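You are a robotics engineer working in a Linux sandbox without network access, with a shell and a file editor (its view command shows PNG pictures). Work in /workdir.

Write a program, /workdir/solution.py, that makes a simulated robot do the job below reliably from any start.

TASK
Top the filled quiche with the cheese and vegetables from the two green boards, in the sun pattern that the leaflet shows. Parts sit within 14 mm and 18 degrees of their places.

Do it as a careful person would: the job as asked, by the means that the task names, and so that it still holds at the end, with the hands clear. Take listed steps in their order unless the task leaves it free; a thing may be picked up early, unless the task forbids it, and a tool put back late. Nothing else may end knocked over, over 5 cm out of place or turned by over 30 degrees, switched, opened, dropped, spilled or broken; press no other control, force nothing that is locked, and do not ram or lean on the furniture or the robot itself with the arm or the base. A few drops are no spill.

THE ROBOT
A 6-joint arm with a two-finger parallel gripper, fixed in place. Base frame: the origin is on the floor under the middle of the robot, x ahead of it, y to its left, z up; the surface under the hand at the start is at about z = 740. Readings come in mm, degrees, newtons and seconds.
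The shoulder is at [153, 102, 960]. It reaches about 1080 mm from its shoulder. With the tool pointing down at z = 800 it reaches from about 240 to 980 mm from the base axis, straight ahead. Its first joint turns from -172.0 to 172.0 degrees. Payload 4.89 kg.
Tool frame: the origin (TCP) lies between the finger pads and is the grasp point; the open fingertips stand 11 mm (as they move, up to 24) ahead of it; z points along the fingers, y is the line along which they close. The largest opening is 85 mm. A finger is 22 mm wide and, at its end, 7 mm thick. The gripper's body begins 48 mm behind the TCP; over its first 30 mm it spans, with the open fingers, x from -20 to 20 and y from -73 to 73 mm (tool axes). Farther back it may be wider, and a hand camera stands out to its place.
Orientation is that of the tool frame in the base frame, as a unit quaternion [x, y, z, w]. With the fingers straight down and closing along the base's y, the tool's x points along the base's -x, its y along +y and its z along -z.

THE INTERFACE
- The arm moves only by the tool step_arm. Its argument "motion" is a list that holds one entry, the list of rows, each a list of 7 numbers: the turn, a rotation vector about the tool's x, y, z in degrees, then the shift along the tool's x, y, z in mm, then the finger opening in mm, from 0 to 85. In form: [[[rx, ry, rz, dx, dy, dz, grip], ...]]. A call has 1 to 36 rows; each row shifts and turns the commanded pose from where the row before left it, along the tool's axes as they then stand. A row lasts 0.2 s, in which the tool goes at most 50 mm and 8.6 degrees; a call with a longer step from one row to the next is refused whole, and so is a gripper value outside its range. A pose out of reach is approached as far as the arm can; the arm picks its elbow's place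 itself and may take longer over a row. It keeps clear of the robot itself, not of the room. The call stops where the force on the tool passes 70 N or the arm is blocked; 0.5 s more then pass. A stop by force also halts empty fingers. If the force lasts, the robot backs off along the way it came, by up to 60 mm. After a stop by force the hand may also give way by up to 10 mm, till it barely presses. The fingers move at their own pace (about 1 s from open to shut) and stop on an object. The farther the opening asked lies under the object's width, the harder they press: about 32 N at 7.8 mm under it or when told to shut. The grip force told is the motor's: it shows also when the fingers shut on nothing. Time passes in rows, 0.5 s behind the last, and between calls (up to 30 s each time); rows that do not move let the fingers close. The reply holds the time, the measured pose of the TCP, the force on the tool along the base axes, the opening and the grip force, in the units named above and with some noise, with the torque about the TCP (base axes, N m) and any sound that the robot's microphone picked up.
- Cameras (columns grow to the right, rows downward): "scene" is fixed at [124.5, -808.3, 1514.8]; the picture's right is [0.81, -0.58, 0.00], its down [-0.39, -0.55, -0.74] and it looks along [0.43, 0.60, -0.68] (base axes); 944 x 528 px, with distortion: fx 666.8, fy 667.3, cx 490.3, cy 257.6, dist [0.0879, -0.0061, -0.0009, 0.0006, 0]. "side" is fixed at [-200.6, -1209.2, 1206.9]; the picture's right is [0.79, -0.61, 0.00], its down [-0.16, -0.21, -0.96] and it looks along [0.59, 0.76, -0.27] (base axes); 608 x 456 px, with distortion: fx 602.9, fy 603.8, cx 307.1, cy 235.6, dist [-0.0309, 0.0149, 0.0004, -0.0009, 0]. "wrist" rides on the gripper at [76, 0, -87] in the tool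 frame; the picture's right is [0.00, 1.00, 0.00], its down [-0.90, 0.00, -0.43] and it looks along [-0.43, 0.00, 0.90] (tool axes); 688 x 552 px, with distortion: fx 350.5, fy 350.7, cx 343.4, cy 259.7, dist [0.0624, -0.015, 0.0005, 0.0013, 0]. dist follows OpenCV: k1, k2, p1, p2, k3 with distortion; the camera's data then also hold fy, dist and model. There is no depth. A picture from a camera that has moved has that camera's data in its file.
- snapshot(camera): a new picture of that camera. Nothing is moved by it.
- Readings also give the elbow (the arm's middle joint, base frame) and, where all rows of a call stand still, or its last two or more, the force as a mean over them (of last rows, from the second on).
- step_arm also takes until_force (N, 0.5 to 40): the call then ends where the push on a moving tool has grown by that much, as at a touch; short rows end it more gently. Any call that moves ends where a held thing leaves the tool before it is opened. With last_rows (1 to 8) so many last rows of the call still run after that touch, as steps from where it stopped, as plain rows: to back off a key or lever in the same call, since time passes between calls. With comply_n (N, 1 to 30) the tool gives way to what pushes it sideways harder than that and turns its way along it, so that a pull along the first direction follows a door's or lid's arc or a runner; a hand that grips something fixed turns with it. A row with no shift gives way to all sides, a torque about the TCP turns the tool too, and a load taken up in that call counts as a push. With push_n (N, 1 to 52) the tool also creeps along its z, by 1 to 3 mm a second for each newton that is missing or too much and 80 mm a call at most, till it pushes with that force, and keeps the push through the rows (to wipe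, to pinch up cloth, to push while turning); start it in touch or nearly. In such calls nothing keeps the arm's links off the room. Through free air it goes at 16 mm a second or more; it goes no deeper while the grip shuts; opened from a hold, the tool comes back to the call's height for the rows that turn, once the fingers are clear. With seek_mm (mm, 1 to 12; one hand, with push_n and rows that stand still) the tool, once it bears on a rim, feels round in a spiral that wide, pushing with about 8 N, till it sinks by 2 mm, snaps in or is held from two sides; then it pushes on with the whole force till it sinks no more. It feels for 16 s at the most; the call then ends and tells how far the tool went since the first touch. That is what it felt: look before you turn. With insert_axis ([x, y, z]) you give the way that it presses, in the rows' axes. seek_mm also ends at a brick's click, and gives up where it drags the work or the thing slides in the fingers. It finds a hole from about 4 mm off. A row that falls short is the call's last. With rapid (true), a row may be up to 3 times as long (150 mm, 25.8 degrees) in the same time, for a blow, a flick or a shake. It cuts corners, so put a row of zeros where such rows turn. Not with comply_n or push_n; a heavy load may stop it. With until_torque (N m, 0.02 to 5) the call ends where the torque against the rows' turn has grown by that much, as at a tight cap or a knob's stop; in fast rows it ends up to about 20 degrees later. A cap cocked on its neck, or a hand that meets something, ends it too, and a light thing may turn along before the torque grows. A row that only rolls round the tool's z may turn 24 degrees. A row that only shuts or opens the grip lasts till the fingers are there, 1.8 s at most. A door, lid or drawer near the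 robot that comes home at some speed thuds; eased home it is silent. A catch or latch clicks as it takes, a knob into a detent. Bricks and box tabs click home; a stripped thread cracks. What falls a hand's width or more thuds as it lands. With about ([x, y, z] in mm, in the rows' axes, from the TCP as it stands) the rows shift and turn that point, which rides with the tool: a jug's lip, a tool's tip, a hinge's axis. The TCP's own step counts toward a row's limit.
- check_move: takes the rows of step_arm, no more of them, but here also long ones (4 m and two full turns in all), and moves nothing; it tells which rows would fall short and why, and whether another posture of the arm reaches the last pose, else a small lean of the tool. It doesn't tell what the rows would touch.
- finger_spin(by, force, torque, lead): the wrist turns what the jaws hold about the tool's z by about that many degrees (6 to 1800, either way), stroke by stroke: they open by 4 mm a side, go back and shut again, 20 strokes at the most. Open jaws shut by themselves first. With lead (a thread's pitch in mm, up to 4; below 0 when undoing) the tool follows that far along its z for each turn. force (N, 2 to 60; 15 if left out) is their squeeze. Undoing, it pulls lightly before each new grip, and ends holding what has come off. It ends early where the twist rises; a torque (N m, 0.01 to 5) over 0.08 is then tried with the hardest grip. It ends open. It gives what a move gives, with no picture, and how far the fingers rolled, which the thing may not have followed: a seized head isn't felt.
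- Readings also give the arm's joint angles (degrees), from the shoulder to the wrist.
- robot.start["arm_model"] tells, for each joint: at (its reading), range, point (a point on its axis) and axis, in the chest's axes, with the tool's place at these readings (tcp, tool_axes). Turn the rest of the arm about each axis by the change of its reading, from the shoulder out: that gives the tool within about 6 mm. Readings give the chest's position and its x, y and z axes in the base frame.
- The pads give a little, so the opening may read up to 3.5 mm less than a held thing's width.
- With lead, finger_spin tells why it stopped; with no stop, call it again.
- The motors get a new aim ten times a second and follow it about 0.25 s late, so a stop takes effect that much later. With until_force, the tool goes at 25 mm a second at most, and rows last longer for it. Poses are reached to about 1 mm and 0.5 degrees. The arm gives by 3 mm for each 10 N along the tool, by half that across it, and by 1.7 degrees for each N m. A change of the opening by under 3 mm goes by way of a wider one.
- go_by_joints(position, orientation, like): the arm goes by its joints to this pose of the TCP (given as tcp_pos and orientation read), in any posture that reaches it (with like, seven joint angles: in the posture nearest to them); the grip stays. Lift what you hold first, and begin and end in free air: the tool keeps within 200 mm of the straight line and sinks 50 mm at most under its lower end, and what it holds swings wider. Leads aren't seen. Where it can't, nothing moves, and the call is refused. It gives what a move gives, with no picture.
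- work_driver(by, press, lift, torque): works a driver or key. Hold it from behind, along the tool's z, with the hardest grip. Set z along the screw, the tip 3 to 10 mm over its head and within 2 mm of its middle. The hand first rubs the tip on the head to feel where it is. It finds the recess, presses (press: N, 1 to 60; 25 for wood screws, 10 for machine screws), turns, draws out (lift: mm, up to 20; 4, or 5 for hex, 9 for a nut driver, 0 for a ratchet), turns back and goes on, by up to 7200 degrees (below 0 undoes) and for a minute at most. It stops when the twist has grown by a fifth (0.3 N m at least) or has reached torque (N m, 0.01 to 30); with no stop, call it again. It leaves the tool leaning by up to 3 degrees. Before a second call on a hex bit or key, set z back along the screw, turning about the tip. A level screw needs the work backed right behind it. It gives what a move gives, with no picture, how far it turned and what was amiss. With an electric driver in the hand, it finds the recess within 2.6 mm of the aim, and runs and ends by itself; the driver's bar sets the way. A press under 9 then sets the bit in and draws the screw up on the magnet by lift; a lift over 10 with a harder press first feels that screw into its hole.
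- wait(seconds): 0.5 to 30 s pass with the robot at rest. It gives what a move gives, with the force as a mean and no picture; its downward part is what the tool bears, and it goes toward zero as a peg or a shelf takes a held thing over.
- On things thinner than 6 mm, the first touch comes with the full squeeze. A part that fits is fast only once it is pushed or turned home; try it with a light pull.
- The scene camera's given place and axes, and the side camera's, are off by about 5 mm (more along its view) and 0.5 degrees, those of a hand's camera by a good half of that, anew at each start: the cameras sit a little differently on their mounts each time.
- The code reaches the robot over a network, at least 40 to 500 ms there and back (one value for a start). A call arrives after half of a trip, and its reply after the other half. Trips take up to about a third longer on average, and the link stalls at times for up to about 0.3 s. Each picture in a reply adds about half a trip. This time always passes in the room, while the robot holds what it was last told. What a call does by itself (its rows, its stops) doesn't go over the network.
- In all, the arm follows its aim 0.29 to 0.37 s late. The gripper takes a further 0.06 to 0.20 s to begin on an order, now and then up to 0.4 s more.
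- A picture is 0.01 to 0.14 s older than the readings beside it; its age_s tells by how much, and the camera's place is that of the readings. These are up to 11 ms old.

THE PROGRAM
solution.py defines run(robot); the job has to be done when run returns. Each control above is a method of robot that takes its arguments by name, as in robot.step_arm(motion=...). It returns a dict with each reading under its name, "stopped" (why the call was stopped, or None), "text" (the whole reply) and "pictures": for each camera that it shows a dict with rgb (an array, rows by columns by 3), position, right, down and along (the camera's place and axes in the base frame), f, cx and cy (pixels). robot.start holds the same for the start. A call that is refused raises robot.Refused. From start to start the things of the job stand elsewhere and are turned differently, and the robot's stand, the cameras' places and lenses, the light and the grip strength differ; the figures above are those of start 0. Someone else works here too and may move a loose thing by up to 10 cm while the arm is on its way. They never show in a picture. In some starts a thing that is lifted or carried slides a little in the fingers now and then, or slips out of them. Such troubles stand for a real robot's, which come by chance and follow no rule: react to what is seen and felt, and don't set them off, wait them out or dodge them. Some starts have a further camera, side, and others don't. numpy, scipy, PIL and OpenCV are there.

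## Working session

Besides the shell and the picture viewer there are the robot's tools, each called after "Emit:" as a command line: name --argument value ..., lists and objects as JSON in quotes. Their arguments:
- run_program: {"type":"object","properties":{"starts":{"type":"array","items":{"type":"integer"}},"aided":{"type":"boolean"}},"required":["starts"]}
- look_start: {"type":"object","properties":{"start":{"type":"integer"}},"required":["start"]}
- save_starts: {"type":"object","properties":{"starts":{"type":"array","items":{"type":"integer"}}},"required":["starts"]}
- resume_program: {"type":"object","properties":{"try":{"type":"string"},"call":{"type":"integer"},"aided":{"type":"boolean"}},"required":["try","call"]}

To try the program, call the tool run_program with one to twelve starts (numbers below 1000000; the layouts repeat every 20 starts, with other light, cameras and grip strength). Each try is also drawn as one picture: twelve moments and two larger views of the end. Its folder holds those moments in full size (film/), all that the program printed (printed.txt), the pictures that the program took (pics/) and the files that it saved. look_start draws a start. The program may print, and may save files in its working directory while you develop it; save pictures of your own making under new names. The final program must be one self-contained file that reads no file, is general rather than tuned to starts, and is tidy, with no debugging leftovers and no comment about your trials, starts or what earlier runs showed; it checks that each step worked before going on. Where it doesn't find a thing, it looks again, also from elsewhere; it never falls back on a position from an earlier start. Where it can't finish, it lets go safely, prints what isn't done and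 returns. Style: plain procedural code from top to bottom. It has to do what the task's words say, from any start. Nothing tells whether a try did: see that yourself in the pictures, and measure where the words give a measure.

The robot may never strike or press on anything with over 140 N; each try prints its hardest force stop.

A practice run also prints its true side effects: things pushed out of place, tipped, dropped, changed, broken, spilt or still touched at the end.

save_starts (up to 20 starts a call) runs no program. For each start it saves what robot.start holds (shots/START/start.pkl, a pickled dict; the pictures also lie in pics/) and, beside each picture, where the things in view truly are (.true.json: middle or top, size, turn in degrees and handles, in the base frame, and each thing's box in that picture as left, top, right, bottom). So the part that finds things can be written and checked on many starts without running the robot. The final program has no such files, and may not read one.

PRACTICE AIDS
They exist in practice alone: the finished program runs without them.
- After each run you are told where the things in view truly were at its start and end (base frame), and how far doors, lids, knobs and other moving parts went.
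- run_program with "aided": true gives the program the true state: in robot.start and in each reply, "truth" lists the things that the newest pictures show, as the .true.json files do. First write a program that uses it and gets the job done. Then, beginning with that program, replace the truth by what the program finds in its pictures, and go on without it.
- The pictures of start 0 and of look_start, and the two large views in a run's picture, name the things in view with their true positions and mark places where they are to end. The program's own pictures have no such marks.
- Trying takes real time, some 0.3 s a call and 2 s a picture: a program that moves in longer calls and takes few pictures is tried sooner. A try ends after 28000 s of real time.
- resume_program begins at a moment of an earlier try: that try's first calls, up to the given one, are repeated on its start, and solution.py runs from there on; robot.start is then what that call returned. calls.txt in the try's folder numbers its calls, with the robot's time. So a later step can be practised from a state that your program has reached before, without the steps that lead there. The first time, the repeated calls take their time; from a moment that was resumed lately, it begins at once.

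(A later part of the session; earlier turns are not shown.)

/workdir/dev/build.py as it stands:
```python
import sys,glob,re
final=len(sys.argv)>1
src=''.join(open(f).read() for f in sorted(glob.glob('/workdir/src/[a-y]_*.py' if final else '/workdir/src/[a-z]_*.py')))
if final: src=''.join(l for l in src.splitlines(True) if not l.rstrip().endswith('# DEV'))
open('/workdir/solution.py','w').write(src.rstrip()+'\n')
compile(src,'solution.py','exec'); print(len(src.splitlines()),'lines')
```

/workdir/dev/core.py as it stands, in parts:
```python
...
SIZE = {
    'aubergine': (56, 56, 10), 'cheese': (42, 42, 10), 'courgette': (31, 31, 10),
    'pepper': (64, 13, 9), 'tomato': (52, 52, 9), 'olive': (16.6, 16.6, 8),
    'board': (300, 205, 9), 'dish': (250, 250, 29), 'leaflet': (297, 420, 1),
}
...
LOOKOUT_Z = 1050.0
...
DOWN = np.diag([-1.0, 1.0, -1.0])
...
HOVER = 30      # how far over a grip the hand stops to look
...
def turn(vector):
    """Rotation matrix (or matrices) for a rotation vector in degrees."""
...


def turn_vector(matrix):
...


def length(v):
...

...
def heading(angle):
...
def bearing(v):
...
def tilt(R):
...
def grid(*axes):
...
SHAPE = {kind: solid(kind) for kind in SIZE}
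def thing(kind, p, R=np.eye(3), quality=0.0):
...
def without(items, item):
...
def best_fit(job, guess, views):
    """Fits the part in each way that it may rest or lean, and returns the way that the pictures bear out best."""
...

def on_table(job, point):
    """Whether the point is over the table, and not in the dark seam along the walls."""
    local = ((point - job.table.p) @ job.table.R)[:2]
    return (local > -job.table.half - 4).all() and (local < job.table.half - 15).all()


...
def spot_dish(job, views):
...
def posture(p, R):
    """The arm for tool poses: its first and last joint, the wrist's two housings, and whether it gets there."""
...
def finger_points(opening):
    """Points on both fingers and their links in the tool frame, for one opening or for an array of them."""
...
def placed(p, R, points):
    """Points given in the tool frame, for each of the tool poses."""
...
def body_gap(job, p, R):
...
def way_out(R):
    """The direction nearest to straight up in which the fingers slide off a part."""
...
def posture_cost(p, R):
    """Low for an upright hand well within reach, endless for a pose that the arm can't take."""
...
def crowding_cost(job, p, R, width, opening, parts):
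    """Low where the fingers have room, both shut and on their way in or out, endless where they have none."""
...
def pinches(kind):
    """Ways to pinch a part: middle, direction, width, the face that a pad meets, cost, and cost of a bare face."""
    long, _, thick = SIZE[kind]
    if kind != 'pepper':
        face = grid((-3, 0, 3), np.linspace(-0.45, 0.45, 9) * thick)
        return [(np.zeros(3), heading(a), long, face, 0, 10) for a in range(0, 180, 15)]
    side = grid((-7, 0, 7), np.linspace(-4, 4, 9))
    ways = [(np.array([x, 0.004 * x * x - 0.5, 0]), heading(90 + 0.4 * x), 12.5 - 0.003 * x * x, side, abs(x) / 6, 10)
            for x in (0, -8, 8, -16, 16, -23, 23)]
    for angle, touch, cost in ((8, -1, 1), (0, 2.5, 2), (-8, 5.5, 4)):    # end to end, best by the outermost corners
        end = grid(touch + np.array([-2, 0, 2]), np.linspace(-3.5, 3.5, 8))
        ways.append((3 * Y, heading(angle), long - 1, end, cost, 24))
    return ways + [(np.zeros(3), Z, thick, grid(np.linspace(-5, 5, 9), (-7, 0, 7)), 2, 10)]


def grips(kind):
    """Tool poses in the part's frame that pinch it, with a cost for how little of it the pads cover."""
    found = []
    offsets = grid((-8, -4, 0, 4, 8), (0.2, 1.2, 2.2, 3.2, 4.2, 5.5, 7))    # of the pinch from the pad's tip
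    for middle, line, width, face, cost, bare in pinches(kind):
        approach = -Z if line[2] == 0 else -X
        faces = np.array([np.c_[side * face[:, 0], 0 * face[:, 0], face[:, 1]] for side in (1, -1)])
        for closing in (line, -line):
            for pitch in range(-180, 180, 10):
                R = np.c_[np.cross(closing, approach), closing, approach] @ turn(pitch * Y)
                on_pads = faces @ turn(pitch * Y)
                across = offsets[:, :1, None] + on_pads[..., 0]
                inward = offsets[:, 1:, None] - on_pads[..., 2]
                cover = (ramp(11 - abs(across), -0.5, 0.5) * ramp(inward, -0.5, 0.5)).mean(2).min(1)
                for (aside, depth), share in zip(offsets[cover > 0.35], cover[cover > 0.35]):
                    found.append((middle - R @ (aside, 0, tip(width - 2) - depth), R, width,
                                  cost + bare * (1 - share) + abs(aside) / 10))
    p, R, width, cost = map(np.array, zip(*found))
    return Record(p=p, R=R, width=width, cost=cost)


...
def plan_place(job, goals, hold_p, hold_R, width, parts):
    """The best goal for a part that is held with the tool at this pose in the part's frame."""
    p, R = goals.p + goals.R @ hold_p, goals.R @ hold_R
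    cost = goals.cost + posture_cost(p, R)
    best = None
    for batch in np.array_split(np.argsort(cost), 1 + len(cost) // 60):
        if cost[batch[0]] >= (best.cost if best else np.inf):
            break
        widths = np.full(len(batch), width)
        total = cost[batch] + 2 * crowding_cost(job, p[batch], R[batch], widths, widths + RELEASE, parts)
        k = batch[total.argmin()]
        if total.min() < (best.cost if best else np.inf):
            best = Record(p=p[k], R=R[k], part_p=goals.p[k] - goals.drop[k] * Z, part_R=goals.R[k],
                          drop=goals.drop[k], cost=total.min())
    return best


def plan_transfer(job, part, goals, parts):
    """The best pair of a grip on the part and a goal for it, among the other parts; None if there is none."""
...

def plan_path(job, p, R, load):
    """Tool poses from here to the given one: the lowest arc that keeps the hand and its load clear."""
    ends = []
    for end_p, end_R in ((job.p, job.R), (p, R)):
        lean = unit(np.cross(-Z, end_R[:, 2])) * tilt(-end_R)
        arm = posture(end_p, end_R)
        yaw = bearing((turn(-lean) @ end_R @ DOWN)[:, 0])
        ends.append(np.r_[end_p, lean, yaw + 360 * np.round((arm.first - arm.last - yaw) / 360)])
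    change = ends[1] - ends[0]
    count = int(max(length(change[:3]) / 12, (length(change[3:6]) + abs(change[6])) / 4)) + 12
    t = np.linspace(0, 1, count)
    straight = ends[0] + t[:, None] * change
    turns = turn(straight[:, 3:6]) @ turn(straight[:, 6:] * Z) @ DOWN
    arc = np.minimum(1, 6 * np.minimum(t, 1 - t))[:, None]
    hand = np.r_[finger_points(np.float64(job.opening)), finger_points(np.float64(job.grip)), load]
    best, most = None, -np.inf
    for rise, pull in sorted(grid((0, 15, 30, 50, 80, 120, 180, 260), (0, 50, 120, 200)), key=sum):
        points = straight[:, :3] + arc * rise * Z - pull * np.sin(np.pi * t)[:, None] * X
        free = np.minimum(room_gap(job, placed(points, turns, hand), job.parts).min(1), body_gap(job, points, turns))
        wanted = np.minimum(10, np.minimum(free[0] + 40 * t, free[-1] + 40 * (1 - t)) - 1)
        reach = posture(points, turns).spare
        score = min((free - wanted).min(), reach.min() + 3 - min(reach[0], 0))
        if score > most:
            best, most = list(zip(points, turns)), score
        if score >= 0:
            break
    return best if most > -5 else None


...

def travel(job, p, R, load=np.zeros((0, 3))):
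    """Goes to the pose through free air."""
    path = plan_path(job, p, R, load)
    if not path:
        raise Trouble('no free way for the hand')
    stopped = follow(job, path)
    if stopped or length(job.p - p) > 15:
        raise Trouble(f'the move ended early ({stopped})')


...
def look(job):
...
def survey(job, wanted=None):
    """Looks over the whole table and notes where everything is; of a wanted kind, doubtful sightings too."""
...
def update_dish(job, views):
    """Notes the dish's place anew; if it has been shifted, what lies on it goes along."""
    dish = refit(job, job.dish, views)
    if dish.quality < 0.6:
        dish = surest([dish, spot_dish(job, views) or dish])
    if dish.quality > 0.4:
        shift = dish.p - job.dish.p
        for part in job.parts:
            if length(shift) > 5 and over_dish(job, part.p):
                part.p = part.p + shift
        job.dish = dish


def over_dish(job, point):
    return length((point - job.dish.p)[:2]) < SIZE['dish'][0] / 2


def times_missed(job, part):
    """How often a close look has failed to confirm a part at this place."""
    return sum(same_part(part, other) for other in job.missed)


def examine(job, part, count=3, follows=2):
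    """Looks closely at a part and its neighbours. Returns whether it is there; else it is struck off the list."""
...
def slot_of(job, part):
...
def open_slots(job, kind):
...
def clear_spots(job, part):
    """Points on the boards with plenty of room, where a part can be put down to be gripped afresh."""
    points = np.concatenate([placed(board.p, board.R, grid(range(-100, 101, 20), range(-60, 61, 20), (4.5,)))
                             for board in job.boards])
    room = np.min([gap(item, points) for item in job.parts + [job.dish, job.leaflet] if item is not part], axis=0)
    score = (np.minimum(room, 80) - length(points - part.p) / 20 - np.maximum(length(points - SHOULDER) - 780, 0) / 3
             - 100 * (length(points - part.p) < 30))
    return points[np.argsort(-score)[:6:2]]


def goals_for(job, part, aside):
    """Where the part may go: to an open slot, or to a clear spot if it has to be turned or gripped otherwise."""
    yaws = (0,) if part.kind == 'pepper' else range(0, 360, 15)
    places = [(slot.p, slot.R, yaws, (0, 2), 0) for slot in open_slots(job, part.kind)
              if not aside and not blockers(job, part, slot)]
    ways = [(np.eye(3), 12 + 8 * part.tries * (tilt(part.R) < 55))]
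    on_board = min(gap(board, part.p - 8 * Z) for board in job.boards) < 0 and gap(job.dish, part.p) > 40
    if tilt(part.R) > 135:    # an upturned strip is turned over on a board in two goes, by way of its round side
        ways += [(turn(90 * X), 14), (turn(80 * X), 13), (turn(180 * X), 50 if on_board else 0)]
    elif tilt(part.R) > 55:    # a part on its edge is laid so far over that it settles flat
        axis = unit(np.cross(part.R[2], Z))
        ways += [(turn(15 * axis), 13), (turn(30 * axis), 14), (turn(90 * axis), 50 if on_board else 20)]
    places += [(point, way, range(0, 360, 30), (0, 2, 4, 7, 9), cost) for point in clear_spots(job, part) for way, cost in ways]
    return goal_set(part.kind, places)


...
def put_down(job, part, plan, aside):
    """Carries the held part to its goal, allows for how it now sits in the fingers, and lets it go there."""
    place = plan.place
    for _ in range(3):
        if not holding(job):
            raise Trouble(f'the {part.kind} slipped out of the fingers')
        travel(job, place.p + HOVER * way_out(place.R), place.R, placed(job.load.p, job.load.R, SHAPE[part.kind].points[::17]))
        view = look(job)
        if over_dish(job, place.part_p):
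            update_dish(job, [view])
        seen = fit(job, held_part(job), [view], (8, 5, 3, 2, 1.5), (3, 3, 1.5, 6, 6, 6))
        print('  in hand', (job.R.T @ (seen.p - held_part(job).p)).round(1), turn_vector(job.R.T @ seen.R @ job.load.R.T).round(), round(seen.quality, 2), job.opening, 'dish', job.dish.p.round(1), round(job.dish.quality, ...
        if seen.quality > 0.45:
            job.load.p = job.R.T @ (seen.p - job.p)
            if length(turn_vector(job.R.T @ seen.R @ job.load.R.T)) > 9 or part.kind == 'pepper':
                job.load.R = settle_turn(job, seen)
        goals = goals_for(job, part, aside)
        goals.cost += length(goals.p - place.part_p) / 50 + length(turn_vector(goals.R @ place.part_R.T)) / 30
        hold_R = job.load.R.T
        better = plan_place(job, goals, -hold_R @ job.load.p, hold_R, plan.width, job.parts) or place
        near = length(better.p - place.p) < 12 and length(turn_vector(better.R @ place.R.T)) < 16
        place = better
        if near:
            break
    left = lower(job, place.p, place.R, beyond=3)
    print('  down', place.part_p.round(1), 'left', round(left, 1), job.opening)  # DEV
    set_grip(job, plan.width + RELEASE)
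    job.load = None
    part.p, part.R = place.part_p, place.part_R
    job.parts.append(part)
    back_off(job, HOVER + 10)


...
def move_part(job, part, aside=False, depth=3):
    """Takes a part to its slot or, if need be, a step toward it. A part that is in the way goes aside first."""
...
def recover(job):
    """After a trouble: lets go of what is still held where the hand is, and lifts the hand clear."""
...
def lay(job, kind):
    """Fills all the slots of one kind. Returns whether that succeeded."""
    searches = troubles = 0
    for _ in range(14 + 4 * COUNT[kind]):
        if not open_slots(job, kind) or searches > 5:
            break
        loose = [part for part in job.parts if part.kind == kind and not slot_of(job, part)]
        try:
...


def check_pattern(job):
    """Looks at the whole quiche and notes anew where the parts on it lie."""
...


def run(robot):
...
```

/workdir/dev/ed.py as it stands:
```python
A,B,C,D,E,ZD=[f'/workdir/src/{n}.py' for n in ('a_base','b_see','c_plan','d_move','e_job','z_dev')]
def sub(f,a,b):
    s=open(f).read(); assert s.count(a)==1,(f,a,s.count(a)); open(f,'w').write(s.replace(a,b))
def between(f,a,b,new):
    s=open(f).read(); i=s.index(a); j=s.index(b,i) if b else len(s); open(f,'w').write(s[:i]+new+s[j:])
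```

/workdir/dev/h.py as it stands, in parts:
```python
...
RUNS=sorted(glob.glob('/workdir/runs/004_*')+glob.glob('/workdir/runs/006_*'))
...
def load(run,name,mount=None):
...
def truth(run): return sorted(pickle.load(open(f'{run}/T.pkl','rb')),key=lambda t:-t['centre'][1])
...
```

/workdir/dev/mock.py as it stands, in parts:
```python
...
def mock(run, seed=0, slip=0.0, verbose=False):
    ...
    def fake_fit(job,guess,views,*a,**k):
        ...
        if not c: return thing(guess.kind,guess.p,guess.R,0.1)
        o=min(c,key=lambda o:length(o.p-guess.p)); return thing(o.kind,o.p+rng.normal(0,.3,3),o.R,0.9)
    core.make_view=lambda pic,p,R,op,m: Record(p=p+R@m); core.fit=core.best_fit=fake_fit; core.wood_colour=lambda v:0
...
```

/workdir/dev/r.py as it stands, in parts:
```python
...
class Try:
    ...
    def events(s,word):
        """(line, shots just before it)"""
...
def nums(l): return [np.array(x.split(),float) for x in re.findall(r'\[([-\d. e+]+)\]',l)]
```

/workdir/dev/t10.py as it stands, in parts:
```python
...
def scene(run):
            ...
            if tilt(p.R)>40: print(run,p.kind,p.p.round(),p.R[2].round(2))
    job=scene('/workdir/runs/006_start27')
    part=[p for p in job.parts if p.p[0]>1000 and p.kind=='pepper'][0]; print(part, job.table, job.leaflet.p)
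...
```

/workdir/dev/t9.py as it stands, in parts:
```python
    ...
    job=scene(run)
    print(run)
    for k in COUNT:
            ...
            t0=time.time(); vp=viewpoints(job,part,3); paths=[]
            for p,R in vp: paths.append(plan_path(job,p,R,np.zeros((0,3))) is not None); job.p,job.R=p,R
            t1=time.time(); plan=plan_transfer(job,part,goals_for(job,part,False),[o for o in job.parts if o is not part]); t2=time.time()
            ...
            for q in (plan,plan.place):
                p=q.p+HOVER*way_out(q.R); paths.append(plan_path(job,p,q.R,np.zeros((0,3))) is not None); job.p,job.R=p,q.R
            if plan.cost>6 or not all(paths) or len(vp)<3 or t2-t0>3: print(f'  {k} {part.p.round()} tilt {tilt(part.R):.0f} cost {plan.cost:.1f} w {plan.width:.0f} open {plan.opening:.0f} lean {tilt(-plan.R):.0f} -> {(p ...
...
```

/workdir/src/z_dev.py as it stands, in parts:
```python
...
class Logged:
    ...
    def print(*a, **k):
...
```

```bash
cd /workdir/dev; cat > t24.py <<'E'
from t10 import *
import core
job=scene('/workdir/runs/006_start27'); part=min([p for p in job.parts if p.kind=='pepper'],key=lambda p:length(p.p[:2]-(1023,-428)))
print(part.p,bearing(part.R[:,0]),job.leaflet.p,job.table)
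s=open('core.py').read().replace('cover > 0.35','cover > 0.05'); g={}; exec(s,g); o=g['GRIPS']['pepper']
p,R=part.p+o.p@part.R.T, part.R@o.R
pc=posture_cost(p,R); m=np.flatnonzero(np.isfinite(pc))
cc=crowding_cost(job,p[m],R[m],o.width[m],o.width[m]+18,without(job.parts,part))
for k,c in sorted(zip(m,cc),key=lambda t:t[1]+o.cost[t[0]])[:25]:
    if np.isfinite(c): print(f'w {o.width[k]:.0f} head {bearing(o.R[k][:,1]):.0f} lean {tilt(-R[k]):.0f} gc {o.cost[k]:.1f} crowd {c:.1f} j6 {posture(p[k],R[k]).last:.0f} spare {posture(p[k],R[k]).spare:.0f}',(o.R[k].T@(3*Y-o.p[k])).round(1), 'low',round(placed(p[k],R[k],finger_points(np.float64(61)))[:,2].min()-740,1), body_gap(job,p[k:k+1],R[k:k+1]).round())
E
python t24.py
```

```text
[1023. -428.  744.] -125.00000000000001 [1000.50035954  -81.54536698  863.83532689] namespace(p=array([896.9666748 , -68.55731201, 740.        ]), R=array([[1., 0., 0.],
       [0., 1., 0.],
       [0., 0., 1.]]), half=array([400., 600.]))
w 63 head -8 lean 50 gc 27.2 crowd 0.8 j6 -171 spare 3 [-8.  -0.  17.2] low 0.9 [21.]
w 63 head -8 lean 50 gc 24.6 crowd 4.6 j6 -171 spare 2 [-8.   0.  16.2] low 0.3 [21.]
```

```bash
cd /workdir/dev; cat > p4.py <<'E'
from ed import *
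sub(C,'''    for angle, touch, cost in ((8, -1, 1), (0, 2.5, 2), (-8, 5.5, 4)):    # end to end, best by the outermost corners
        end = grid(touch + np.array([-2, 0, 2]), np.linspace(-3.5, 3.5, 8))
        ways.append((3 * Y, heading(angle), long - 1, end, cost, 24))
''','''    for angle, touch, cost in ((8, (-3, -1, 1), 1), (0, (0, 2, 4), 2), (-8, (0, 4, 8), 4), (13, (-5, -3, -2), 4)):
        ways.append((3 * Y, heading(angle), long - 1, grid(touch, np.linspace(-3.5, 3.5, 8)), cost, 24))    # end to end
''')
sub(C,'''                for (aside, depth), share in zip(offsets[cover > 0.35], cover[cover > 0.35]):
''','''                enough = cover > 3.5 / bare
                for (aside, depth), share in zip(offsets[enough], cover[enough]):
''')
E
python p4.py; python t23.py; python t22.py; python t24.py
```

```text
004_start1 [('board', 13)]
  [ 492. -442.  747.] yaw 97 tilt 90 cost 34.4 gripcost 12.8 head 0 w 63 open 81 lean 0 j6 -66 spare 108 crowd 1.4 -> [ 555. -430.  756.] tilt 90 lean 0 cost 20.0 drop 0
006_start26 []
  [ 858. -574.  744.] yaw -54 tilt 0 cost 7.4 gripcost 5.7 head 90 w 12 open 30 lean 20 j6 11 spare 16 crowd 0.0 -> [ 783. -138.  767.] tilt 0 lean 20 cost 0.9 drop 0
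006_start27 []
  [1023. -428.  744.] yaw -125 tilt 0 cost 40.1 gripcost 21.8 head -8 w 63 open 81 lean 50 j6 -171 spare 3 crowd 0.8 -> [721. -28. 767.] tilt 0 lean 50 cost 11.9 drop 0
006_start28 []
  [ 901. -588.  744.] yaw -44 tilt 0 cost 14.0 gripcost 7.1 head 90 w 12 open 30 lean 30 j6 1 spare 5 crowd 2.4 -> [ 814. -147.  767.] tilt 0 lean 30 cost 2.6 drop 0
006_start28 []
  [ 996. -381.  744.] yaw 39 tilt 0 cost 23.8 gripcost 11.0 head -99 w 11 open 29 lean 40 j6 116 spare 8 crowd 3.9 -> [ 687. -106.  767.] tilt 0 lean 40 cost 5.3 drop 0
004_start9 []
  [ 948. -339.  744.] yaw -124 tilt 0 cost 16.3 gripcost 13.7 head -172 w 63 open 81 lean 10 j6 -3 spare 4 crowd 0.0 -> [703. -67. 767.] tilt 0 lean 10 cost 2.4 drop 2
004_start18 [('board', 40)]
  [ 771. -464.  744.] yaw 28 tilt 180 cost 2.8 gripcost 2.6 head -90 w 12 open 30 lean 0 j6 -70 spare 72 crowd 0.0 -> [ 676. -362.  754.] tilt 180 lean 0 cost 0.0 drop 0
[ 757.34523959 -105.65480746  754.50169564] [np.float64(70.0), np.float64(123.0), np.float64(106.0)]
  [ 732. -234.  744.] tilt 180 cost 4.1 gripcost 3.8 head 8 w 63 open 81 lean 0 j6 70 -> [ 685. -311.  754.] tilt 180 lean 0 cost 0.1 drop 0
  [ 685. -311.  754.] tilt 180 cost 43.7 gripcost 11.2 head 0 w 63 open 81 lean 40 j6 -5 -> [ 725. -311.  756.] tilt 90 lean 50 cost 28.1 drop 9
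  [ 725. -311.  756.] tilt 90 cost 24.3 gripcost 2.6 head 0 w 63 open 81 lean 30 j6 -4 -> [ 685. -311.  755.] tilt 30 lean 30 cost 19.8 drop 7
  [ 685. -311.  754.] tilt 0 cost 1.8 gripcost 1.4 head -90 w 12 open 30 lean 0 j6 82 -> [ 687. -106.  767.] tilt 0 lean 0 cost 0.1 drop 0
[ 757.34523959 -105.65480746  754.50169564] [np.float64(70.0), np.float64(123.0), np.float64(123.0)]
  [ 743. -231.  744.] tilt 180 cost 11.5 gripcost 2.4 head 0 w 63 open 81 lean 0 j6 68 -> [ 745. -311.  753.] tilt 180 lean 0 cost 2.1 drop 2
  [ 745. -311.  753.] tilt 180 cost 51.8 gripcost 1.4 head 90 w 12 open 30 lean 0 j6 85 -> [ 705. -311.  754.] tilt 180 lean 0 cost 50.1 drop 0
  [ 705. -311.  754.] tilt 180 cost 41.0 gripcost 11.8 head 0 w 63 open 81 lean 50 j6 -76 -> [ 745. -311.  756.] tilt 90 lean 40 cost 21.3 drop 7
  [ 745. -311.  756.] tilt 90 cost 24.3 gripcost 2.6 head 0 w 63 open 81 lean 30 j6 -3 -> [ 705. -311.  755.] tilt 30 lean 30 cost 19.8 drop 7
  [ 705. -311.  754.] tilt 0 cost 1.8 gripcost 1.4 head -90 w 12 open 30 lean 0 j6 83 -> [ 687. -106.  767.] tilt 0 lean 0 cost 0.1 drop 0
[1023. -428.  744.] -125.00000000000001 [1000.50035954  -81.54536698  863.83532689] namespace(p=array([896.9666748 , -68.55731201, 740.        ]), R=array([[1., 0., 0.],
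       [0., 1., 0.],
       [0., 0., 1.]]), half=array([400., 600.]))
w 63 head -8 lean 50 gc 21.8 crowd 0.8 j6 -171 spare 3 [-8.  -0.  17.2] low 0.9 [21.]
w 63 head -8 lean 50 gc 18.8 crowd 4.6 j6 -171 spare 2 [-8.   0.  16.2] low 0.3 [21.]
w 63 head -8 lean 50 gc 24.4 crowd 0.0 j6 -171 spare 3 [-8.  -0.  18.2] low 1.6 [20.]
```

```bash
cd /workdir/dev; cat > p5.py <<'E'
from ed import *
sub(C,'''    cost = goals.cost + posture_cost(p, R)
    best = None
''','''    cost = goals.cost + posture_cost(p, R)
    cost += 30 * (width > 60) * over_dish(job, goals.p)    # held end to end, a strip would bring a finger to the crust
    best = None
''')
between(E,'def over_dish(','def times_missed(','')
sub(B,'''def on_table(''','''def over_dish(job, points):
    return length((points - job.dish.p)[..., :2]) < SIZE['dish'][0] / 2


def on_table(''')
sub(E,"50 if on_board else 20","50 if on_board else 28")
E
python p5.py; cat > t25.py <<'E'
from t10 import *
from multiprocessing import Pool
def f(run):
    job=scene(run); part=[p for p in job.parts if p.kind=='pepper'][0]
    job.parts=[p for p in job.parts if p.kind not in ('aubergine','cheese','courgette')]
    pt=clear_spots(job,part)[0]; out=[]
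    for yaw in range(0,360,30):
        part.p=pt+4.5*Z; part.R=turn(yaw*Z)@turn(180*X)
        plan=plan_transfer(job,part,goals_for(job,part,False),without(job.parts,part))
        out.append(round(plan.cost) if plan else 99)
    return run[-8:],(pt-job.dish.p)[:2].round(),out
if __name__=='__main__':
    for r in Pool(4).map(f,RUNS): print(*r)
E
nproc; OMP_NUM_THREADS=1 python t25.py
```

```text
2
4_start1 [ -99. -212.] [40, 40, 40, 40, 40, 40, 40, 39, 39, 39, 39, 40]
_start18 [ -60. -211.] [40, 40, 44, 40, 40, 40, 40, 40, 39, 39, 40, 40]
4_start9 [  41. -211.] [40, 40, 52, 42, 40, 40, 41, 41, 39, 40, 40, 40]
_start20 [ -31. -219.] [40, 40, 40, 40, 40, 41, 41, 40, 39, 40, 40, 40]
_start22 [-51. 282.] [39, 40, 40, 40, 40, 40, 39, 39, 39, 39, 39, 39]
_start23 [ -16. -281.] [39, 39, 40, 40, 40, 40, 40, 40, 40, 40, 40, 39]
_start24 [-59. 216.] [41, 41, 40, 40, 40, 40, 40, 40, 39, 39, 39, 40]
_start25 [ -62. -219.] [40, 40, 40, 40, 40, 41, 41, 39, 39, 40, 40, 40]
_start26 [  21. -211.] [40, 40, 52, 42, 40, 41, 41, 41, 39, 40, 40, 40]
_start27 [ -97. -297.] [39, 40, 40, 40, 40, 40, 39, 39, 39, 39, 39, 40]
_start28 [ -12. -206.] [40, 40, 52, 41, 40, 41, 40, 40, 39, 40, 40, 40]
_start30 [  80. -210.] [40, 40, 40, 40, 40, 39, 40, 40, 40, 40, 40, 40]
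_start31 [   0. -231.] [40, 40, 40, 40, 40, 40, 40, 40, 40, 40, 40, 40]
```

```bash
cd /workdir; grep -h "in hand" runs/01[1-2]*/log.txt | awk '{print $NF}' | sort -n | head -12 | tr '\n' ' '; grep -h "in hand" runs/01[1-2]*/log.txt | wc -l; grep -h "hover" runs/01[1-2]*/log.txt | awk '{print $NF}' | sort -n | head -22 | tr '\n' ' '; echo;  grep -h "in hand" runs/01[1-2]*/log.txt | sed 's/.*\] \([0-9.]*\) \([0-9.]*\) dish.*/\1 \2/' | sort -n | head -40 | tr '\n' ';'
```

```text
0.68 0.69 0.7 0.7 0.71 0.71 0.71 0.72 0.72 0.72 0.72 0.73 233
0.0 0.0 0.0 0.32 0.51 0.56 0.62 0.63 0.63 0.64 0.65 0.65 0.66 0.68 0.69 0.69 0.7 0.71 0.72 0.72 0.72 0.73 
0.0 12.2;0.0 30.5;0.0 30.6;0.0 30.6;0.0 30.7;0.0 30.8;0.0 30.9;0.0 30.9;0.0 30.9;0.0 30.9;0.15 55.8;0.27 55.5;0.3 42.1;0.33 41.5;0.33 42.1;0.33 42.2;0.34 41.9;0.35 41.9;0.37 41.5;0.38 41.7;0.38 55.7;0.43 42.1;0.45 55.8;0.48 55.7;0.52 51.7;0.53 55.5;0.53 55.6;0.54 12.6;0.55 51.8;0.56 17.5;0.57 12.5;0.57 51.3;0.57 51.6;0.57 52.2;0.58 51.2;0.58 52.2;0.59 55.6;0.61 12.4;0.61 12.5;0.61 16.8;
```

Emit:
look_start --start 12

```text
clock: 0.0
tcp_pos: [333.7, -407.2, 1006.7]
orientation: [0.0, 1.0, 0.0, 0.0]
force: [-0.1, -0.8, 0.2]
ft_torque: [0.03, 0.02, 0.02]
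opening: 85.5
finger_force: 0.0
joint angles: [-72.0, 0.6, 0.0, 109.7, 110.3, 90.0, -72.0]
elbow: [67.2, -1.8, 1385.1]
chest position: [-0.1, -0.2, 959.9]
chest axes: [[1.0, 0.0004, 0.0], [-0.0004, 1.0, 0.0], [0.0, 0.0, 1.0]]
pictures: runs/014_start12/pics/000_scene.png, runs/014_start12/pics/000_wrist.png, runs/014_start12/pics/000_side.png
```

```bash
cd /workdir; ls shots/12 shots/12/pics; python - <<'E'
import json,glob
for s in range(20):
    for f in glob.glob(f'shots/{s}/pics/*scene.true.json'):
        T=json.load(open(f)); T=T if isinstance(T,list) else T.get('things',T)
        print(s,[(t['name'],t.get('centre'),t.get('yaw')) for t in T if not any(k in t['name'] for k in ('slice','strip','ring'))])
print(json.dumps(json.load(open('shots/12/pics/000_scene.true.json')))[:1500])
E
```

```text
shots/12:
pics
start.pkl

shots/12/pics:
000_scene.json
000_scene.png
000_scene.true.json
000_side.json
000_side.png
000_side.true.json
000_wrist.json
000_wrist.png
000_wrist.true.json
0 [('filled quiche', [637.0, -112.0, 754.0], -86.0)]
1 [('filled quiche', [676.0, -100.0, 754.0], -90.0)]
2 [('filled quiche', [687.0, -60.0, 754.0], -95.0)]
3 [('filled quiche', [626.0, 0.0, 754.0], -90.0)]
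4 [('filled quiche', [776.0, 0.0, 754.0], -90.0)]
5 [('filled quiche', [749.0, -43.0, 754.0], -87.0)]
6 [('filled quiche', [726.0, -100.0, 754.0], -90.0)]
7 [('filled quiche', [744.0, -94.0, 754.0], -92.0)]
8 [('filled quiche', [759.0, -105.0, 754.0], -89.0)]
9 [('filled quiche', [726.0, 0.0, 754.0], -90.0)]
10 [('filled quiche', [626.0, 0.0, 754.0], -90.0)]
11 [('filled quiche', [676.0, -150.0, 754.0], -90.0)]
12 [('filled quiche', [711.0, -5.0, 754.0], 1.0)]
13 [('filled quiche', [772.0, 16.0, 754.0], -90.0)]
14 [('filled quiche', [767.0, -34.0, 754.0], -89.0)]
15 [('filled quiche', [776.0, 50.0, 754.0], -90.0)]
16 [('filled quiche', [667.0, -47.0, 754.0], -84.0)]
17 [('filled quiche', [678.0, -58.0, 754.0], -91.0)]
18 [('filled quiche', [776.0, -50.0, 754.0], -90.0)]
19 [('filled quiche', [750.0, -84.0, 754.0], -92.0)]
{"time_s": 0.0, "things": [{"name": "filled quiche", "centre": [711.0, -5.0, 754.0], "size": [250.0, 250.0, 29.0], "yaw": 1.0, "tilt": 0, "foot_top_z": [740.0, 769.0], "box": [403, 180, 530, 274]}, {"name": "aubergine slice", "centre": [863.0, 501.0, 745.0], "size": [56.0, 56.0, 10.0], "yaw": 124.0, "tilt": 0, "foot_top_z": [740.0, 750.0], "box": [426, 80, 448, 94]}, {"name": "goat cheese slice", "centre": [871.0, -214.0, 750.0], "size": [42.0, 42.0, 10.0], "yaw": -20.0, "tilt": 15, "foot_top_z": [738.0, 762.0], "box": [580, 262, 603, 280]}, {"name": "courgette slice", "centre": [646.0, -381.0, 752.0], "size": [31.0, 31.0, 10.0], "yaw": -121.0, "tilt": 28, "foot_top_z": [737.0, 766.0], "box": [521, 380, 541, 401]}, {"name": "thick tomato slice", "centre": [698.0, 176.0, 753.0], "size": [52.0, 52.0, 9.0], "yaw": 122.0, "tilt": 0, "foot_top_z": [749.0, 758.0], "box": [414, 166, 439, 184]}, {"name": "yellow pepper strip", "centre": [744.0, -194.0, 753.0],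 "size": [64.0, 13.0, 9.0], "yaw": -98.0, "tilt": 0, "foot_top_z": [749.0, 758.0], "box": [520, 271, 537, 299]}, {"name": "black olive ring", "centre": [823.0, -488.0, 744.0], "size": [18.0, 18.0, 8.0], "yaw": 136.0, "tilt": 0, "foot_top_z": [740.0, 748.0], "box": [659, 398, 671, 411]}, {"name": "thick tomato slice", "centre": [701.0, 331.0, 753.0], "size": [52.0, 52.0, 9.0], "yaw": -40.0, "tilt": 0, "foot_top_z": [749.0, 758.0], "box": [390, 128, 413, 144]}, {"name": "yellow pepper strip", "centre": [809.0, -281.0, 753.0], "siz
```

View /workdir/runs/014_start12/pics/000_scene.png

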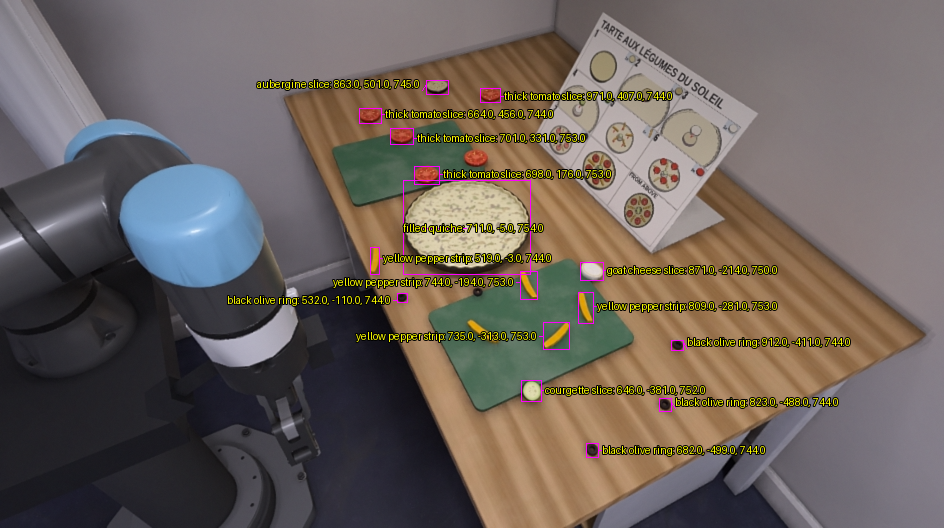

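```bash
cd /workdir/dev; cat > t26.py <<'E'
from t10 import *
for run in RUNS:
    job=scene(run); q=[t for t in truth(run) if 'quiche' in t['name']]
    print(run[-8:],q and q[0]['yaw'],job.dish.p.round(),'leaflet',bearing(job.leaflet.R[:,1]).round(1)-90,(job.leaflet.p-job.dish.p)[:2].round(),'table',bearing(job.table.R[:,0]).round(1),(job.table.p-job.dish.p)[:2].round(),'boards',[(round(bearing(b.R[:,0])),(b.p-job.dish.p)[:2].round().tolist()) for b in job.boards])
E
python t26.py
```

```text
4_start1 -90.0 [674. -98. 755.] leaflet 15.900000000000006 [341.  53.] table 0.0 [169.  31.] boards [(0, [-19.0, -272.0]), (7, [-10.0, 263.0])]
_start18 -90.0 [776. -51. 755.] leaflet -7.299999999999997 [350. -19.] table 0.0 [171.  31.] boards [(0, [-20.0, -271.0]), (0, [-20.0, 271.0])]
4_start9 -90.0 [725.  -0. 755.] leaflet 5.799999999999997 [350. -48.] table 0.0 [170.  32.] boards [(0, [-19.0, -272.0]), (0, [-20.0, 271.0])]
_start20 -86.0 [ 637. -112.  755.] leaflet -3.5 [280.  22.] table 0.0 [160.  44.] boards [(0, [-31.0, -259.0]), (0, [-31.0, 284.0])]
_start22 -95.0 [687. -62. 755.] leaflet -10.599999999999994 [336.  39.] table 0.0 [160.  41.] boards [(1, [-24.0, -262.0]), (0, [-31.0, 282.0])]
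_start23 -90.0 [626.  -1. 755.] leaflet 4.200000000000003 [338.  33.] table 0.1 [171.  32.] boards [(-2, [-15.0, -261.0]), (0, [-20.0, 271.0])]
_start24 -90.0 [773.  -0. 755.] leaflet 10.0 [305. -30.] table 0.0 [170.  32.] boards [(0, [-20.0, -271.0]), (-3, [-15.0, 274.0])]
_start25 -87.0 [747. -42. 755.] leaflet -0.9000000000000057 [253.   0.] table 0.0 [145.  24.] boards [(0, [-42.0, -279.0]), (1, [-46.0, 264.0])]
_start26 -90.0 [726. -97. 755.] leaflet 11.700000000000003 [349. -57.] table 0.0 [173.  33.] boards [(0, [-19.0, -271.0]), (-1, [-6.0, 277.0])]
_start27 -92.0 [743. -95. 755.] leaflet 4.099999999999994 [258.  13.] table 0.0 [154.  26.] boards [(0, [-37.0, -276.0]), (3, [-53.0, 269.0])]
_start28 -89.0 [ 757. -106.  755.] leaflet 4.0 [276.  32.] table 0.0 [137.  36.] boards [(0, [-52.0, -266.0]), (-1, [-59.0, 280.0])]
_start30 -90.0 [624.   0. 755.] leaflet 1.5999999999999943 [309.  11.] table 0.0 [170.  33.] boards [(0, [-20.0, -270.0]), (-1, [-0.0, 266.0])]
_start31 -90.0 [ 675. -151.  755.] leaflet -5.299999999999997 [330. -13.] table 0.0 [172.  33.] boards [(0, [-20.0, -271.0]), (0, [-20.0, 272.0])]
```

```bash
cd /workdir/dev; cat > p6.py <<'E'
from ed import *
sub(E,'''    """Notes the dish's place anew; if it has been shifted, what lies on it goes along."""''','''    """Notes the dish's place anew, and returns whether it was seen. What lies on a shifted dish goes along."""''')
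sub(E,'''        job.dish = dish

''','''        job.dish = dish
    return dish.quality > 0.4

''')
sub(E,'''    place = plan.place
    for _ in range(3):
''','''    place = plan.place
    for _ in range(4):
''')
sub(E,'''        travel(job, place.p + HOVER * way_out(place.R), place.R, placed(job.load.p, job.load.R, SHAPE[part.kind].points[::17]))
        view = look(job)
        if over_dish(job, place.part_p):
            update_dish(job, [view])
''','''        travel(job, place.p + HOVER * way_out(place.R), place.R)
        view = look(job)
        if over_dish(job, place.part_p) and not update_dish(job, [view]):
            travel(job, np.r_[job.dish.p[:2] - (130, 0), LOOKOUT_Z], DOWN)
            view = look(job)
            aside = not update_dish(job, [view])
''')
sub(E,'''        near = length(better.p - place.p) < 12 and length(turn_vector(better.R @ place.R.T)) < 16
        place = better
        if near:
            break
''','''        place = plan_place(job, goals, -hold_R @ job.load.p, hold_R, plan.width, job.parts) or place
        if length(place.p + HOVER * way_out(place.R) - job.p) < 13 and length(turn_vector(place.R @ job.R.T)) < 16:
            break
''')
sub(E,"        better = plan_place(job, goals, -hold_R @ job.load.p, hold_R, plan.width, job.parts) or place\n","")
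sub(D,'''def travel(job, p, R, load=np.zeros((0, 3))):
    """Goes to the pose through free air."""
    path = plan_path(job, p, R, load)
''','''def travel(job, p, R):
    """Goes to the pose through free air."""
    path = plan_path(job, p, R)
''')
sub(C,"def plan_path(job, p, R, load):","def plan_path(job, p, R):")
sub(C,'''    hand = np.r_[finger_points(np.float64(job.opening)), finger_points(np.float64(job.grip)), load]
''','''    hand = np.r_[finger_points(np.float64(job.opening)), finger_points(np.float64(job.grip))]
    if job.load:
        hand = np.r_[hand, placed(job.load.p, job.load.R, SHAPE[job.load.kind].points[::17])]
''')
sub(E,"score = (np.minimum(room, 80) -","score = (np.minimum(room, 80 + 10 * part.tries) -")
between(E,'''        loose = [part for part in job.parts if part.kind == kind and not slot_of(job, part)]''','''def check_pattern(''','''        loose = [part for part in job.parts if part.kind == kind and not slot_of(job, part) and troubles < 3]
        part = min(loose, key=lambda part: length(part.p - job.dish.p) + 100 * part.tries - 300 * part.quality,
                   default=None)
        try:
            if not part:
                searches, troubles = searches + 1, 0
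                survey(job, kind)
            elif examine(job, part) and not slot_of(job, part):
                move_part(job, part)
            troubles = 0
        except Trouble as trouble:
            print(f'Starting over, because {trouble}.')
            troubles += 1
            recover(job)
        if part:
            part.tries += 1
    return not open_slots(job, kind)


''')
E
python p6.py; sed -i 's/plan_path(job,p,R,np.zeros((0,3)))/plan_path(job,p,R)/; s/plan_path(job,p,q.R,np.zeros((0,3)))/plan_path(job,p,q.R)/; s/    print(run)/    print(run); job.load=None/' t9.py
sed -i 's/o=min(c,key=lambda o:length(o.p-guess.p)); return thing(o.kind,o.p+rng.normal(0,.3,3),o.R,0.9)/o=min(c,key=lambda o:length(o.p-guess.p)); r=thing(o.kind,o.p+rng.normal(0,.3,3),o.R,0.9); r.shown=1.; return r/' mock.py; (python mock.py 0.003 18 28 & python mock.py 0 27 t9; wait)
```

```text
_start27 calls 62 shots 32 moves 3 cpu 8 ['Traceback (most recent call last):\n  File "/workdir/dev/mock.py", line 55, in mock\n    try: core.run(rob)\n         ~~~~~~~~^^^^^\n  File "/workdir/dev/core.py", line 1179, in run\n    if not all(lay(job, kind) for kind in COUNT):\n           ~~~^^^^^^^^^^^^^^^^^^^^^^^^^^^^^^^^^^\n  File "/workdir/dev/core.py", line 1179, in <genexpr>\n    if not all(lay(job, kind) for kind in COUNT):\n               ~~~^^^^^^^^^^^\n  File "/workdir/dev/core.py", line 1143, in lay\n    elif examine(job, part) and not slot_of(job, part):\n         ~~~~~~~^^^^^^^^^^^\n  File "/workdir/dev/core.py", line 936, in examine\n    print(\'  examine\', part.kind, part.p.round(1), \'->\', found.p.round(1), \'tilt\', tilt(found.R).round(), \'yaw\', bearing(found.R[:, 0]).round(), \'q\', round(found.quality, 2), list(map(float, job.margin)) if part.kind == "pepper" else "")  # DEV\n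                                                                                                                                                                                               ^^^^^^^^^^\nAttributeError: \'types.SimpleNamespace\' object has no attribute \'margin\'\n']
_start18 calls 62 shots 32 moves 3 cpu 8 ['Traceback (most recent call last):\n  File "/workdir/dev/mock.py", line 55, in mock\n    try: core.run(rob)\n         ~~~~~~~~^^^^^\n  File "/workdir/dev/core.py", line 1179, in run\n    if not all(lay(job, kind) for kind in COUNT):\n           ~~~^^^^^^^^^^^^^^^^^^^^^^^^^^^^^^^^^^\n  File "/workdir/dev/core.py", line 1179, in <genexpr>\n    if not all(lay(job, kind) for kind in COUNT):\n               ~~~^^^^^^^^^^^\n  File "/workdir/dev/core.py", line 1143, in lay\n    elif examine(job, part) and not slot_of(job, part):\n         ~~~~~~~^^^^^^^^^^^\n  File "/workdir/dev/core.py", line 936, in examine\n    print(\'  examine\', part.kind, part.p.round(1), \'->\', found.p.round(1), \'tilt\', tilt(found.R).round(), \'yaw\', bearing(found.R[:, 0]).round(), \'q\', round(found.quality, 2), list(map(float, job.margin)) if part.kind == "pepper" else "")  # DEV\n                                                                                                                                                                                               ^^^^^^^^^^\nAttributeError: \'types.SimpleNamespace\' object has no attribute \'margin\'\n']
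_start28 calls 62 shots 32 moves 3 cpu 5 ['Traceback (most recent call last):\n  File "/workdir/dev/mock.py", line 55, in mock\n    try: core.run(rob)\n         ~~~~~~~~^^^^^\n  File "/workdir/dev/core.py", line 1179, in run\n    if not all(lay(job, kind) for kind in COUNT):\n           ~~~^^^^^^^^^^^^^^^^^^^^^^^^^^^^^^^^^^\n  File "/workdir/dev/core.py", line 1179, in <genexpr>\n    if not all(lay(job, kind) for kind in COUNT):\n               ~~~^^^^^^^^^^^\n  File "/workdir/dev/core.py", line 1143, in lay\n    elif examine(job, part) and not slot_of(job, part):\n         ~~~~~~~^^^^^^^^^^^\n  File "/workdir/dev/core.py", line 936, in examine\n    print(\'  examine\', part.kind, part.p.round(1), \'->\', found.p.round(1), \'tilt\', tilt(found.R).round(), \'yaw\', bearing(found.R[:, 0]).round(), \'q\', round(found.quality, 2), list(map(float, job.margin)) if part.kind == "pepper" else "")  # DEV\n                                                                                                                                                                                               ^^^^^^^^^^\nAttributeError: \'types.SimpleNamespace\' object has no attribute \'margin\'\n']
```

```bash
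cd /workdir/dev; python t13.py pepper 012_start28 012_start29 2>&1 | tail -20; cat > t27.py <<'E'
from r import *
T=Try('012_start28'); T.job.dish=spot_dish(T.job,[T.view(3)])
for l,ks in T.events('examine pepper'):
    g=nums(l)[0]
    if length(g[:2]-(735,-234))>15: continue
    V=[T.view(k) for k in ks[-3:]]
    f=best_fit(T.job,thing('pepper',g,turn(-3*Z)),V); print(ks[-3:],f.p.round(1),tilt(f.R).round(),bearing(f.R[:,0]).round(),round(f.quality,2),round(f.shown,2),np.round(T.job.margin,2),'was',l.split('->')[1][:70])
E
python t27.py
```

```text
012_start28 [ 73.3  -3.7 -87.3]
  pepper      [29, 30, 31] [ 732. -235.  744.] tilt 180.0 None yaw -3.0 None [0.79 0.84 1.  ] was 
  pepper      [33, 34, 35] [ 735. -230.  745.] tilt 180.0 None yaw 5.0 None [0.91 0.92 1.  ] was  tilt 0 yaw 0 q 0 NONE
  pepper      [70, 71, 72] [ 735. -231.  745.] tilt 90.0 None yaw 5.0 None [0.82 0.84 1.  ] was  tilt 0 yaw 0 q 0 NONE
  pepper      [79, 80, 81] [ 735. -230.  744.] tilt 180.0 None yaw 5.0 None [0.86 0.88 1.  ] was  tilt 0 yaw 0 q 0 NONE
  pepper      [88, 89, 90] [ 735. -230.  745.] tilt 180.0 None yaw 5.0 None [0.82 0.83 1.  ] was  tilt 0 yaw 0 q 0 NONE
  pepper      [97, 98, 99] [ 735. -230.  745.] tilt 180.0 None yaw 5.0 None [0.85 0.85 1.  ] was 
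  pepper      [101, 102, 103] [ 736. -230.  745.] tilt 180.0 None yaw 6.0 None [0.82 0.8  1.  ] was 
  pepper      [105, 106, 107] [ 743. -231.  745.] tilt 180.0 None yaw -8.0 None [0.86 0.88 1.  ] was 
  pepper      [115, 116, 117] [ 743. -231.  744.] tilt 0.0 None yaw 172.0 None [0.86 0.89 1.  ] was 
  pepper      [118, 119, 120] [ 743. -231.  745.] tilt 180.0 None yaw -8.0 None [0.83 0.84 1.  ] was 
  pepper      [122, 123, 124] [ 743. -231.  745.] tilt 180.0 None yaw -8.0 None [0.85 0.85 1.  ] was 
012_start29 [ 76.    0.9 -85.5]
  pepper      [36, 37, 38] [ 572. -185.  753.] tilt 0.0 None yaw -84.0 None [0.84 0.86 1.  ] was 
  pepper dish [41, 42] [780. -39. 768.] tilt 0.0 None yaw -37.0 None [0.82 0.84 1.  ] was 
  pepper      [72, 73, 74] [0.4 0.4 1.5] tilt 171.0 180 yaw -29.0 -29.0 [0.71 0.83 1.  ] was 
  pepper      [77, 78] [-0.4  0.6 -0.4] tilt 90.0 81 yaw 54.0 54.0 [0.92 0.98 1.  ] was 
  pepper      [79, 80, 81] [-0.7  0.6 -0.5] tilt 90.0 81 yaw 54.0 54.0 [0.83 0.89 1.  ] was 
[29, 30, 31] [ 732.1 -234.6  744. ] 180.0 -4.0 0.78 0.94 [0.39 0.75] was  [ 731.9 -234.5  743.9] tilt 172.0 yaw -3.0 q 0.73 [np.float64(0.49), 
[33, 34, 35] [ 735.1 -229.9  744.5] 180.0 5.0 0.91 0.85 [0.19 0.81] was  [ 731.9 -234.5  743.9] tilt 0 yaw 0 q 0 NONE
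[70, 71, 72] [ 735.2 -230.8  744.8] 90.0 5.0 0.82 0.72 [0.27 0.49] was  [ 732.6 -234.1  757.6] tilt 0 yaw 0 q 0 NONE
[79, 80, 81] [ 735.4 -230.   744.5] 180.0 5.0 0.86 0.83 [0.34 0.8 ] was  [ 730.  -237.3  754.1] tilt 0 yaw 0 q 0 NONE
[88, 89, 90] [ 735.3 -230.   744.7] 180.0 5.0 0.81 0.83 [0.26 0.88] was  [ 733.4 -237.3  756.3] tilt 0 yaw 0 q 0 NONE
[97, 98, 99] [ 735.3 -230.   744.7] 180.0 5.0 0.86 0.81 [0.23 0.82] was  [ 735.5 -234.5  749.1] tilt 90.0 yaw 179.0 q 0.4 [np.float64(0.37), n
[101, 102, 103] [ 736.1 -229.8  745.5] 180.0 6.0 0.82 0.82 [0.21 0.88] was  [ 736.6 -234.4  743. ] tilt 90.0 yaw -1.0 q 0.47 [np.float64(0.35), n
[105, 106, 107] [ 743.2 -231.   744.6] 180.0 -8.0 0.86 0.9 [0.44 0.79] was  [ 743.2 -231.   744.2] tilt 180.0 yaw -8.0 q 0.67 [np.float64(0.42), 
[115, 116, 117] [ 742.9 -231.2  744.7] 0.0 172.0 0.86 0.83 [1. 1.] was  [ 743.7 -233.1  739.7] tilt 88.0 yaw 172.0 q 0.6 [np.float64(0.37), n
[118, 119, 120] [ 743.1 -230.9  745.2] 180.0 -8.0 0.83 0.9 [0.39 0.68] was  [ 743.1 -230.9  744.8] tilt 180.0 yaw -8.0 q 0.61 [np.float64(0.53), 
[122, 123, 124] [ 743.  -230.9  744.9] 180.0 -8.0 0.85 0.9 [0.36 0.84] was  [ 742.7 -230.8  744.9] tilt 180.0 yaw -8.0 q 0.66 [np.float64(0.37), 
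```

```bash
cd /workdir/dev; sed -i 's/list(map(float, job.margin)) if part.kind/list(map(float, getattr(job, "margin", [0, 1]))) if part.kind/' ../src/e_job.py; python h.py; (python mock.py 0.003 18 28 & python mock.py 0 27 9; wait) | cut -c1-600; cd ..; python dev/build.py
```

```text
4_start9 calls 369 shots 158 moves 21 cpu 35 ['The quiche is topped.']
_start27 calls 337 shots 144 moves 19 cpu 42 ['The quiche is topped.']
_start18 calls 397 shots 169 moves 23 cpu 60 ['Starting over, because the move ended early (left the tool).', 'The quiche is topped.']
_start28 calls 321 shots 138 moves 18 cpu 40 ['The quiche is topped.']
1231 lines
```

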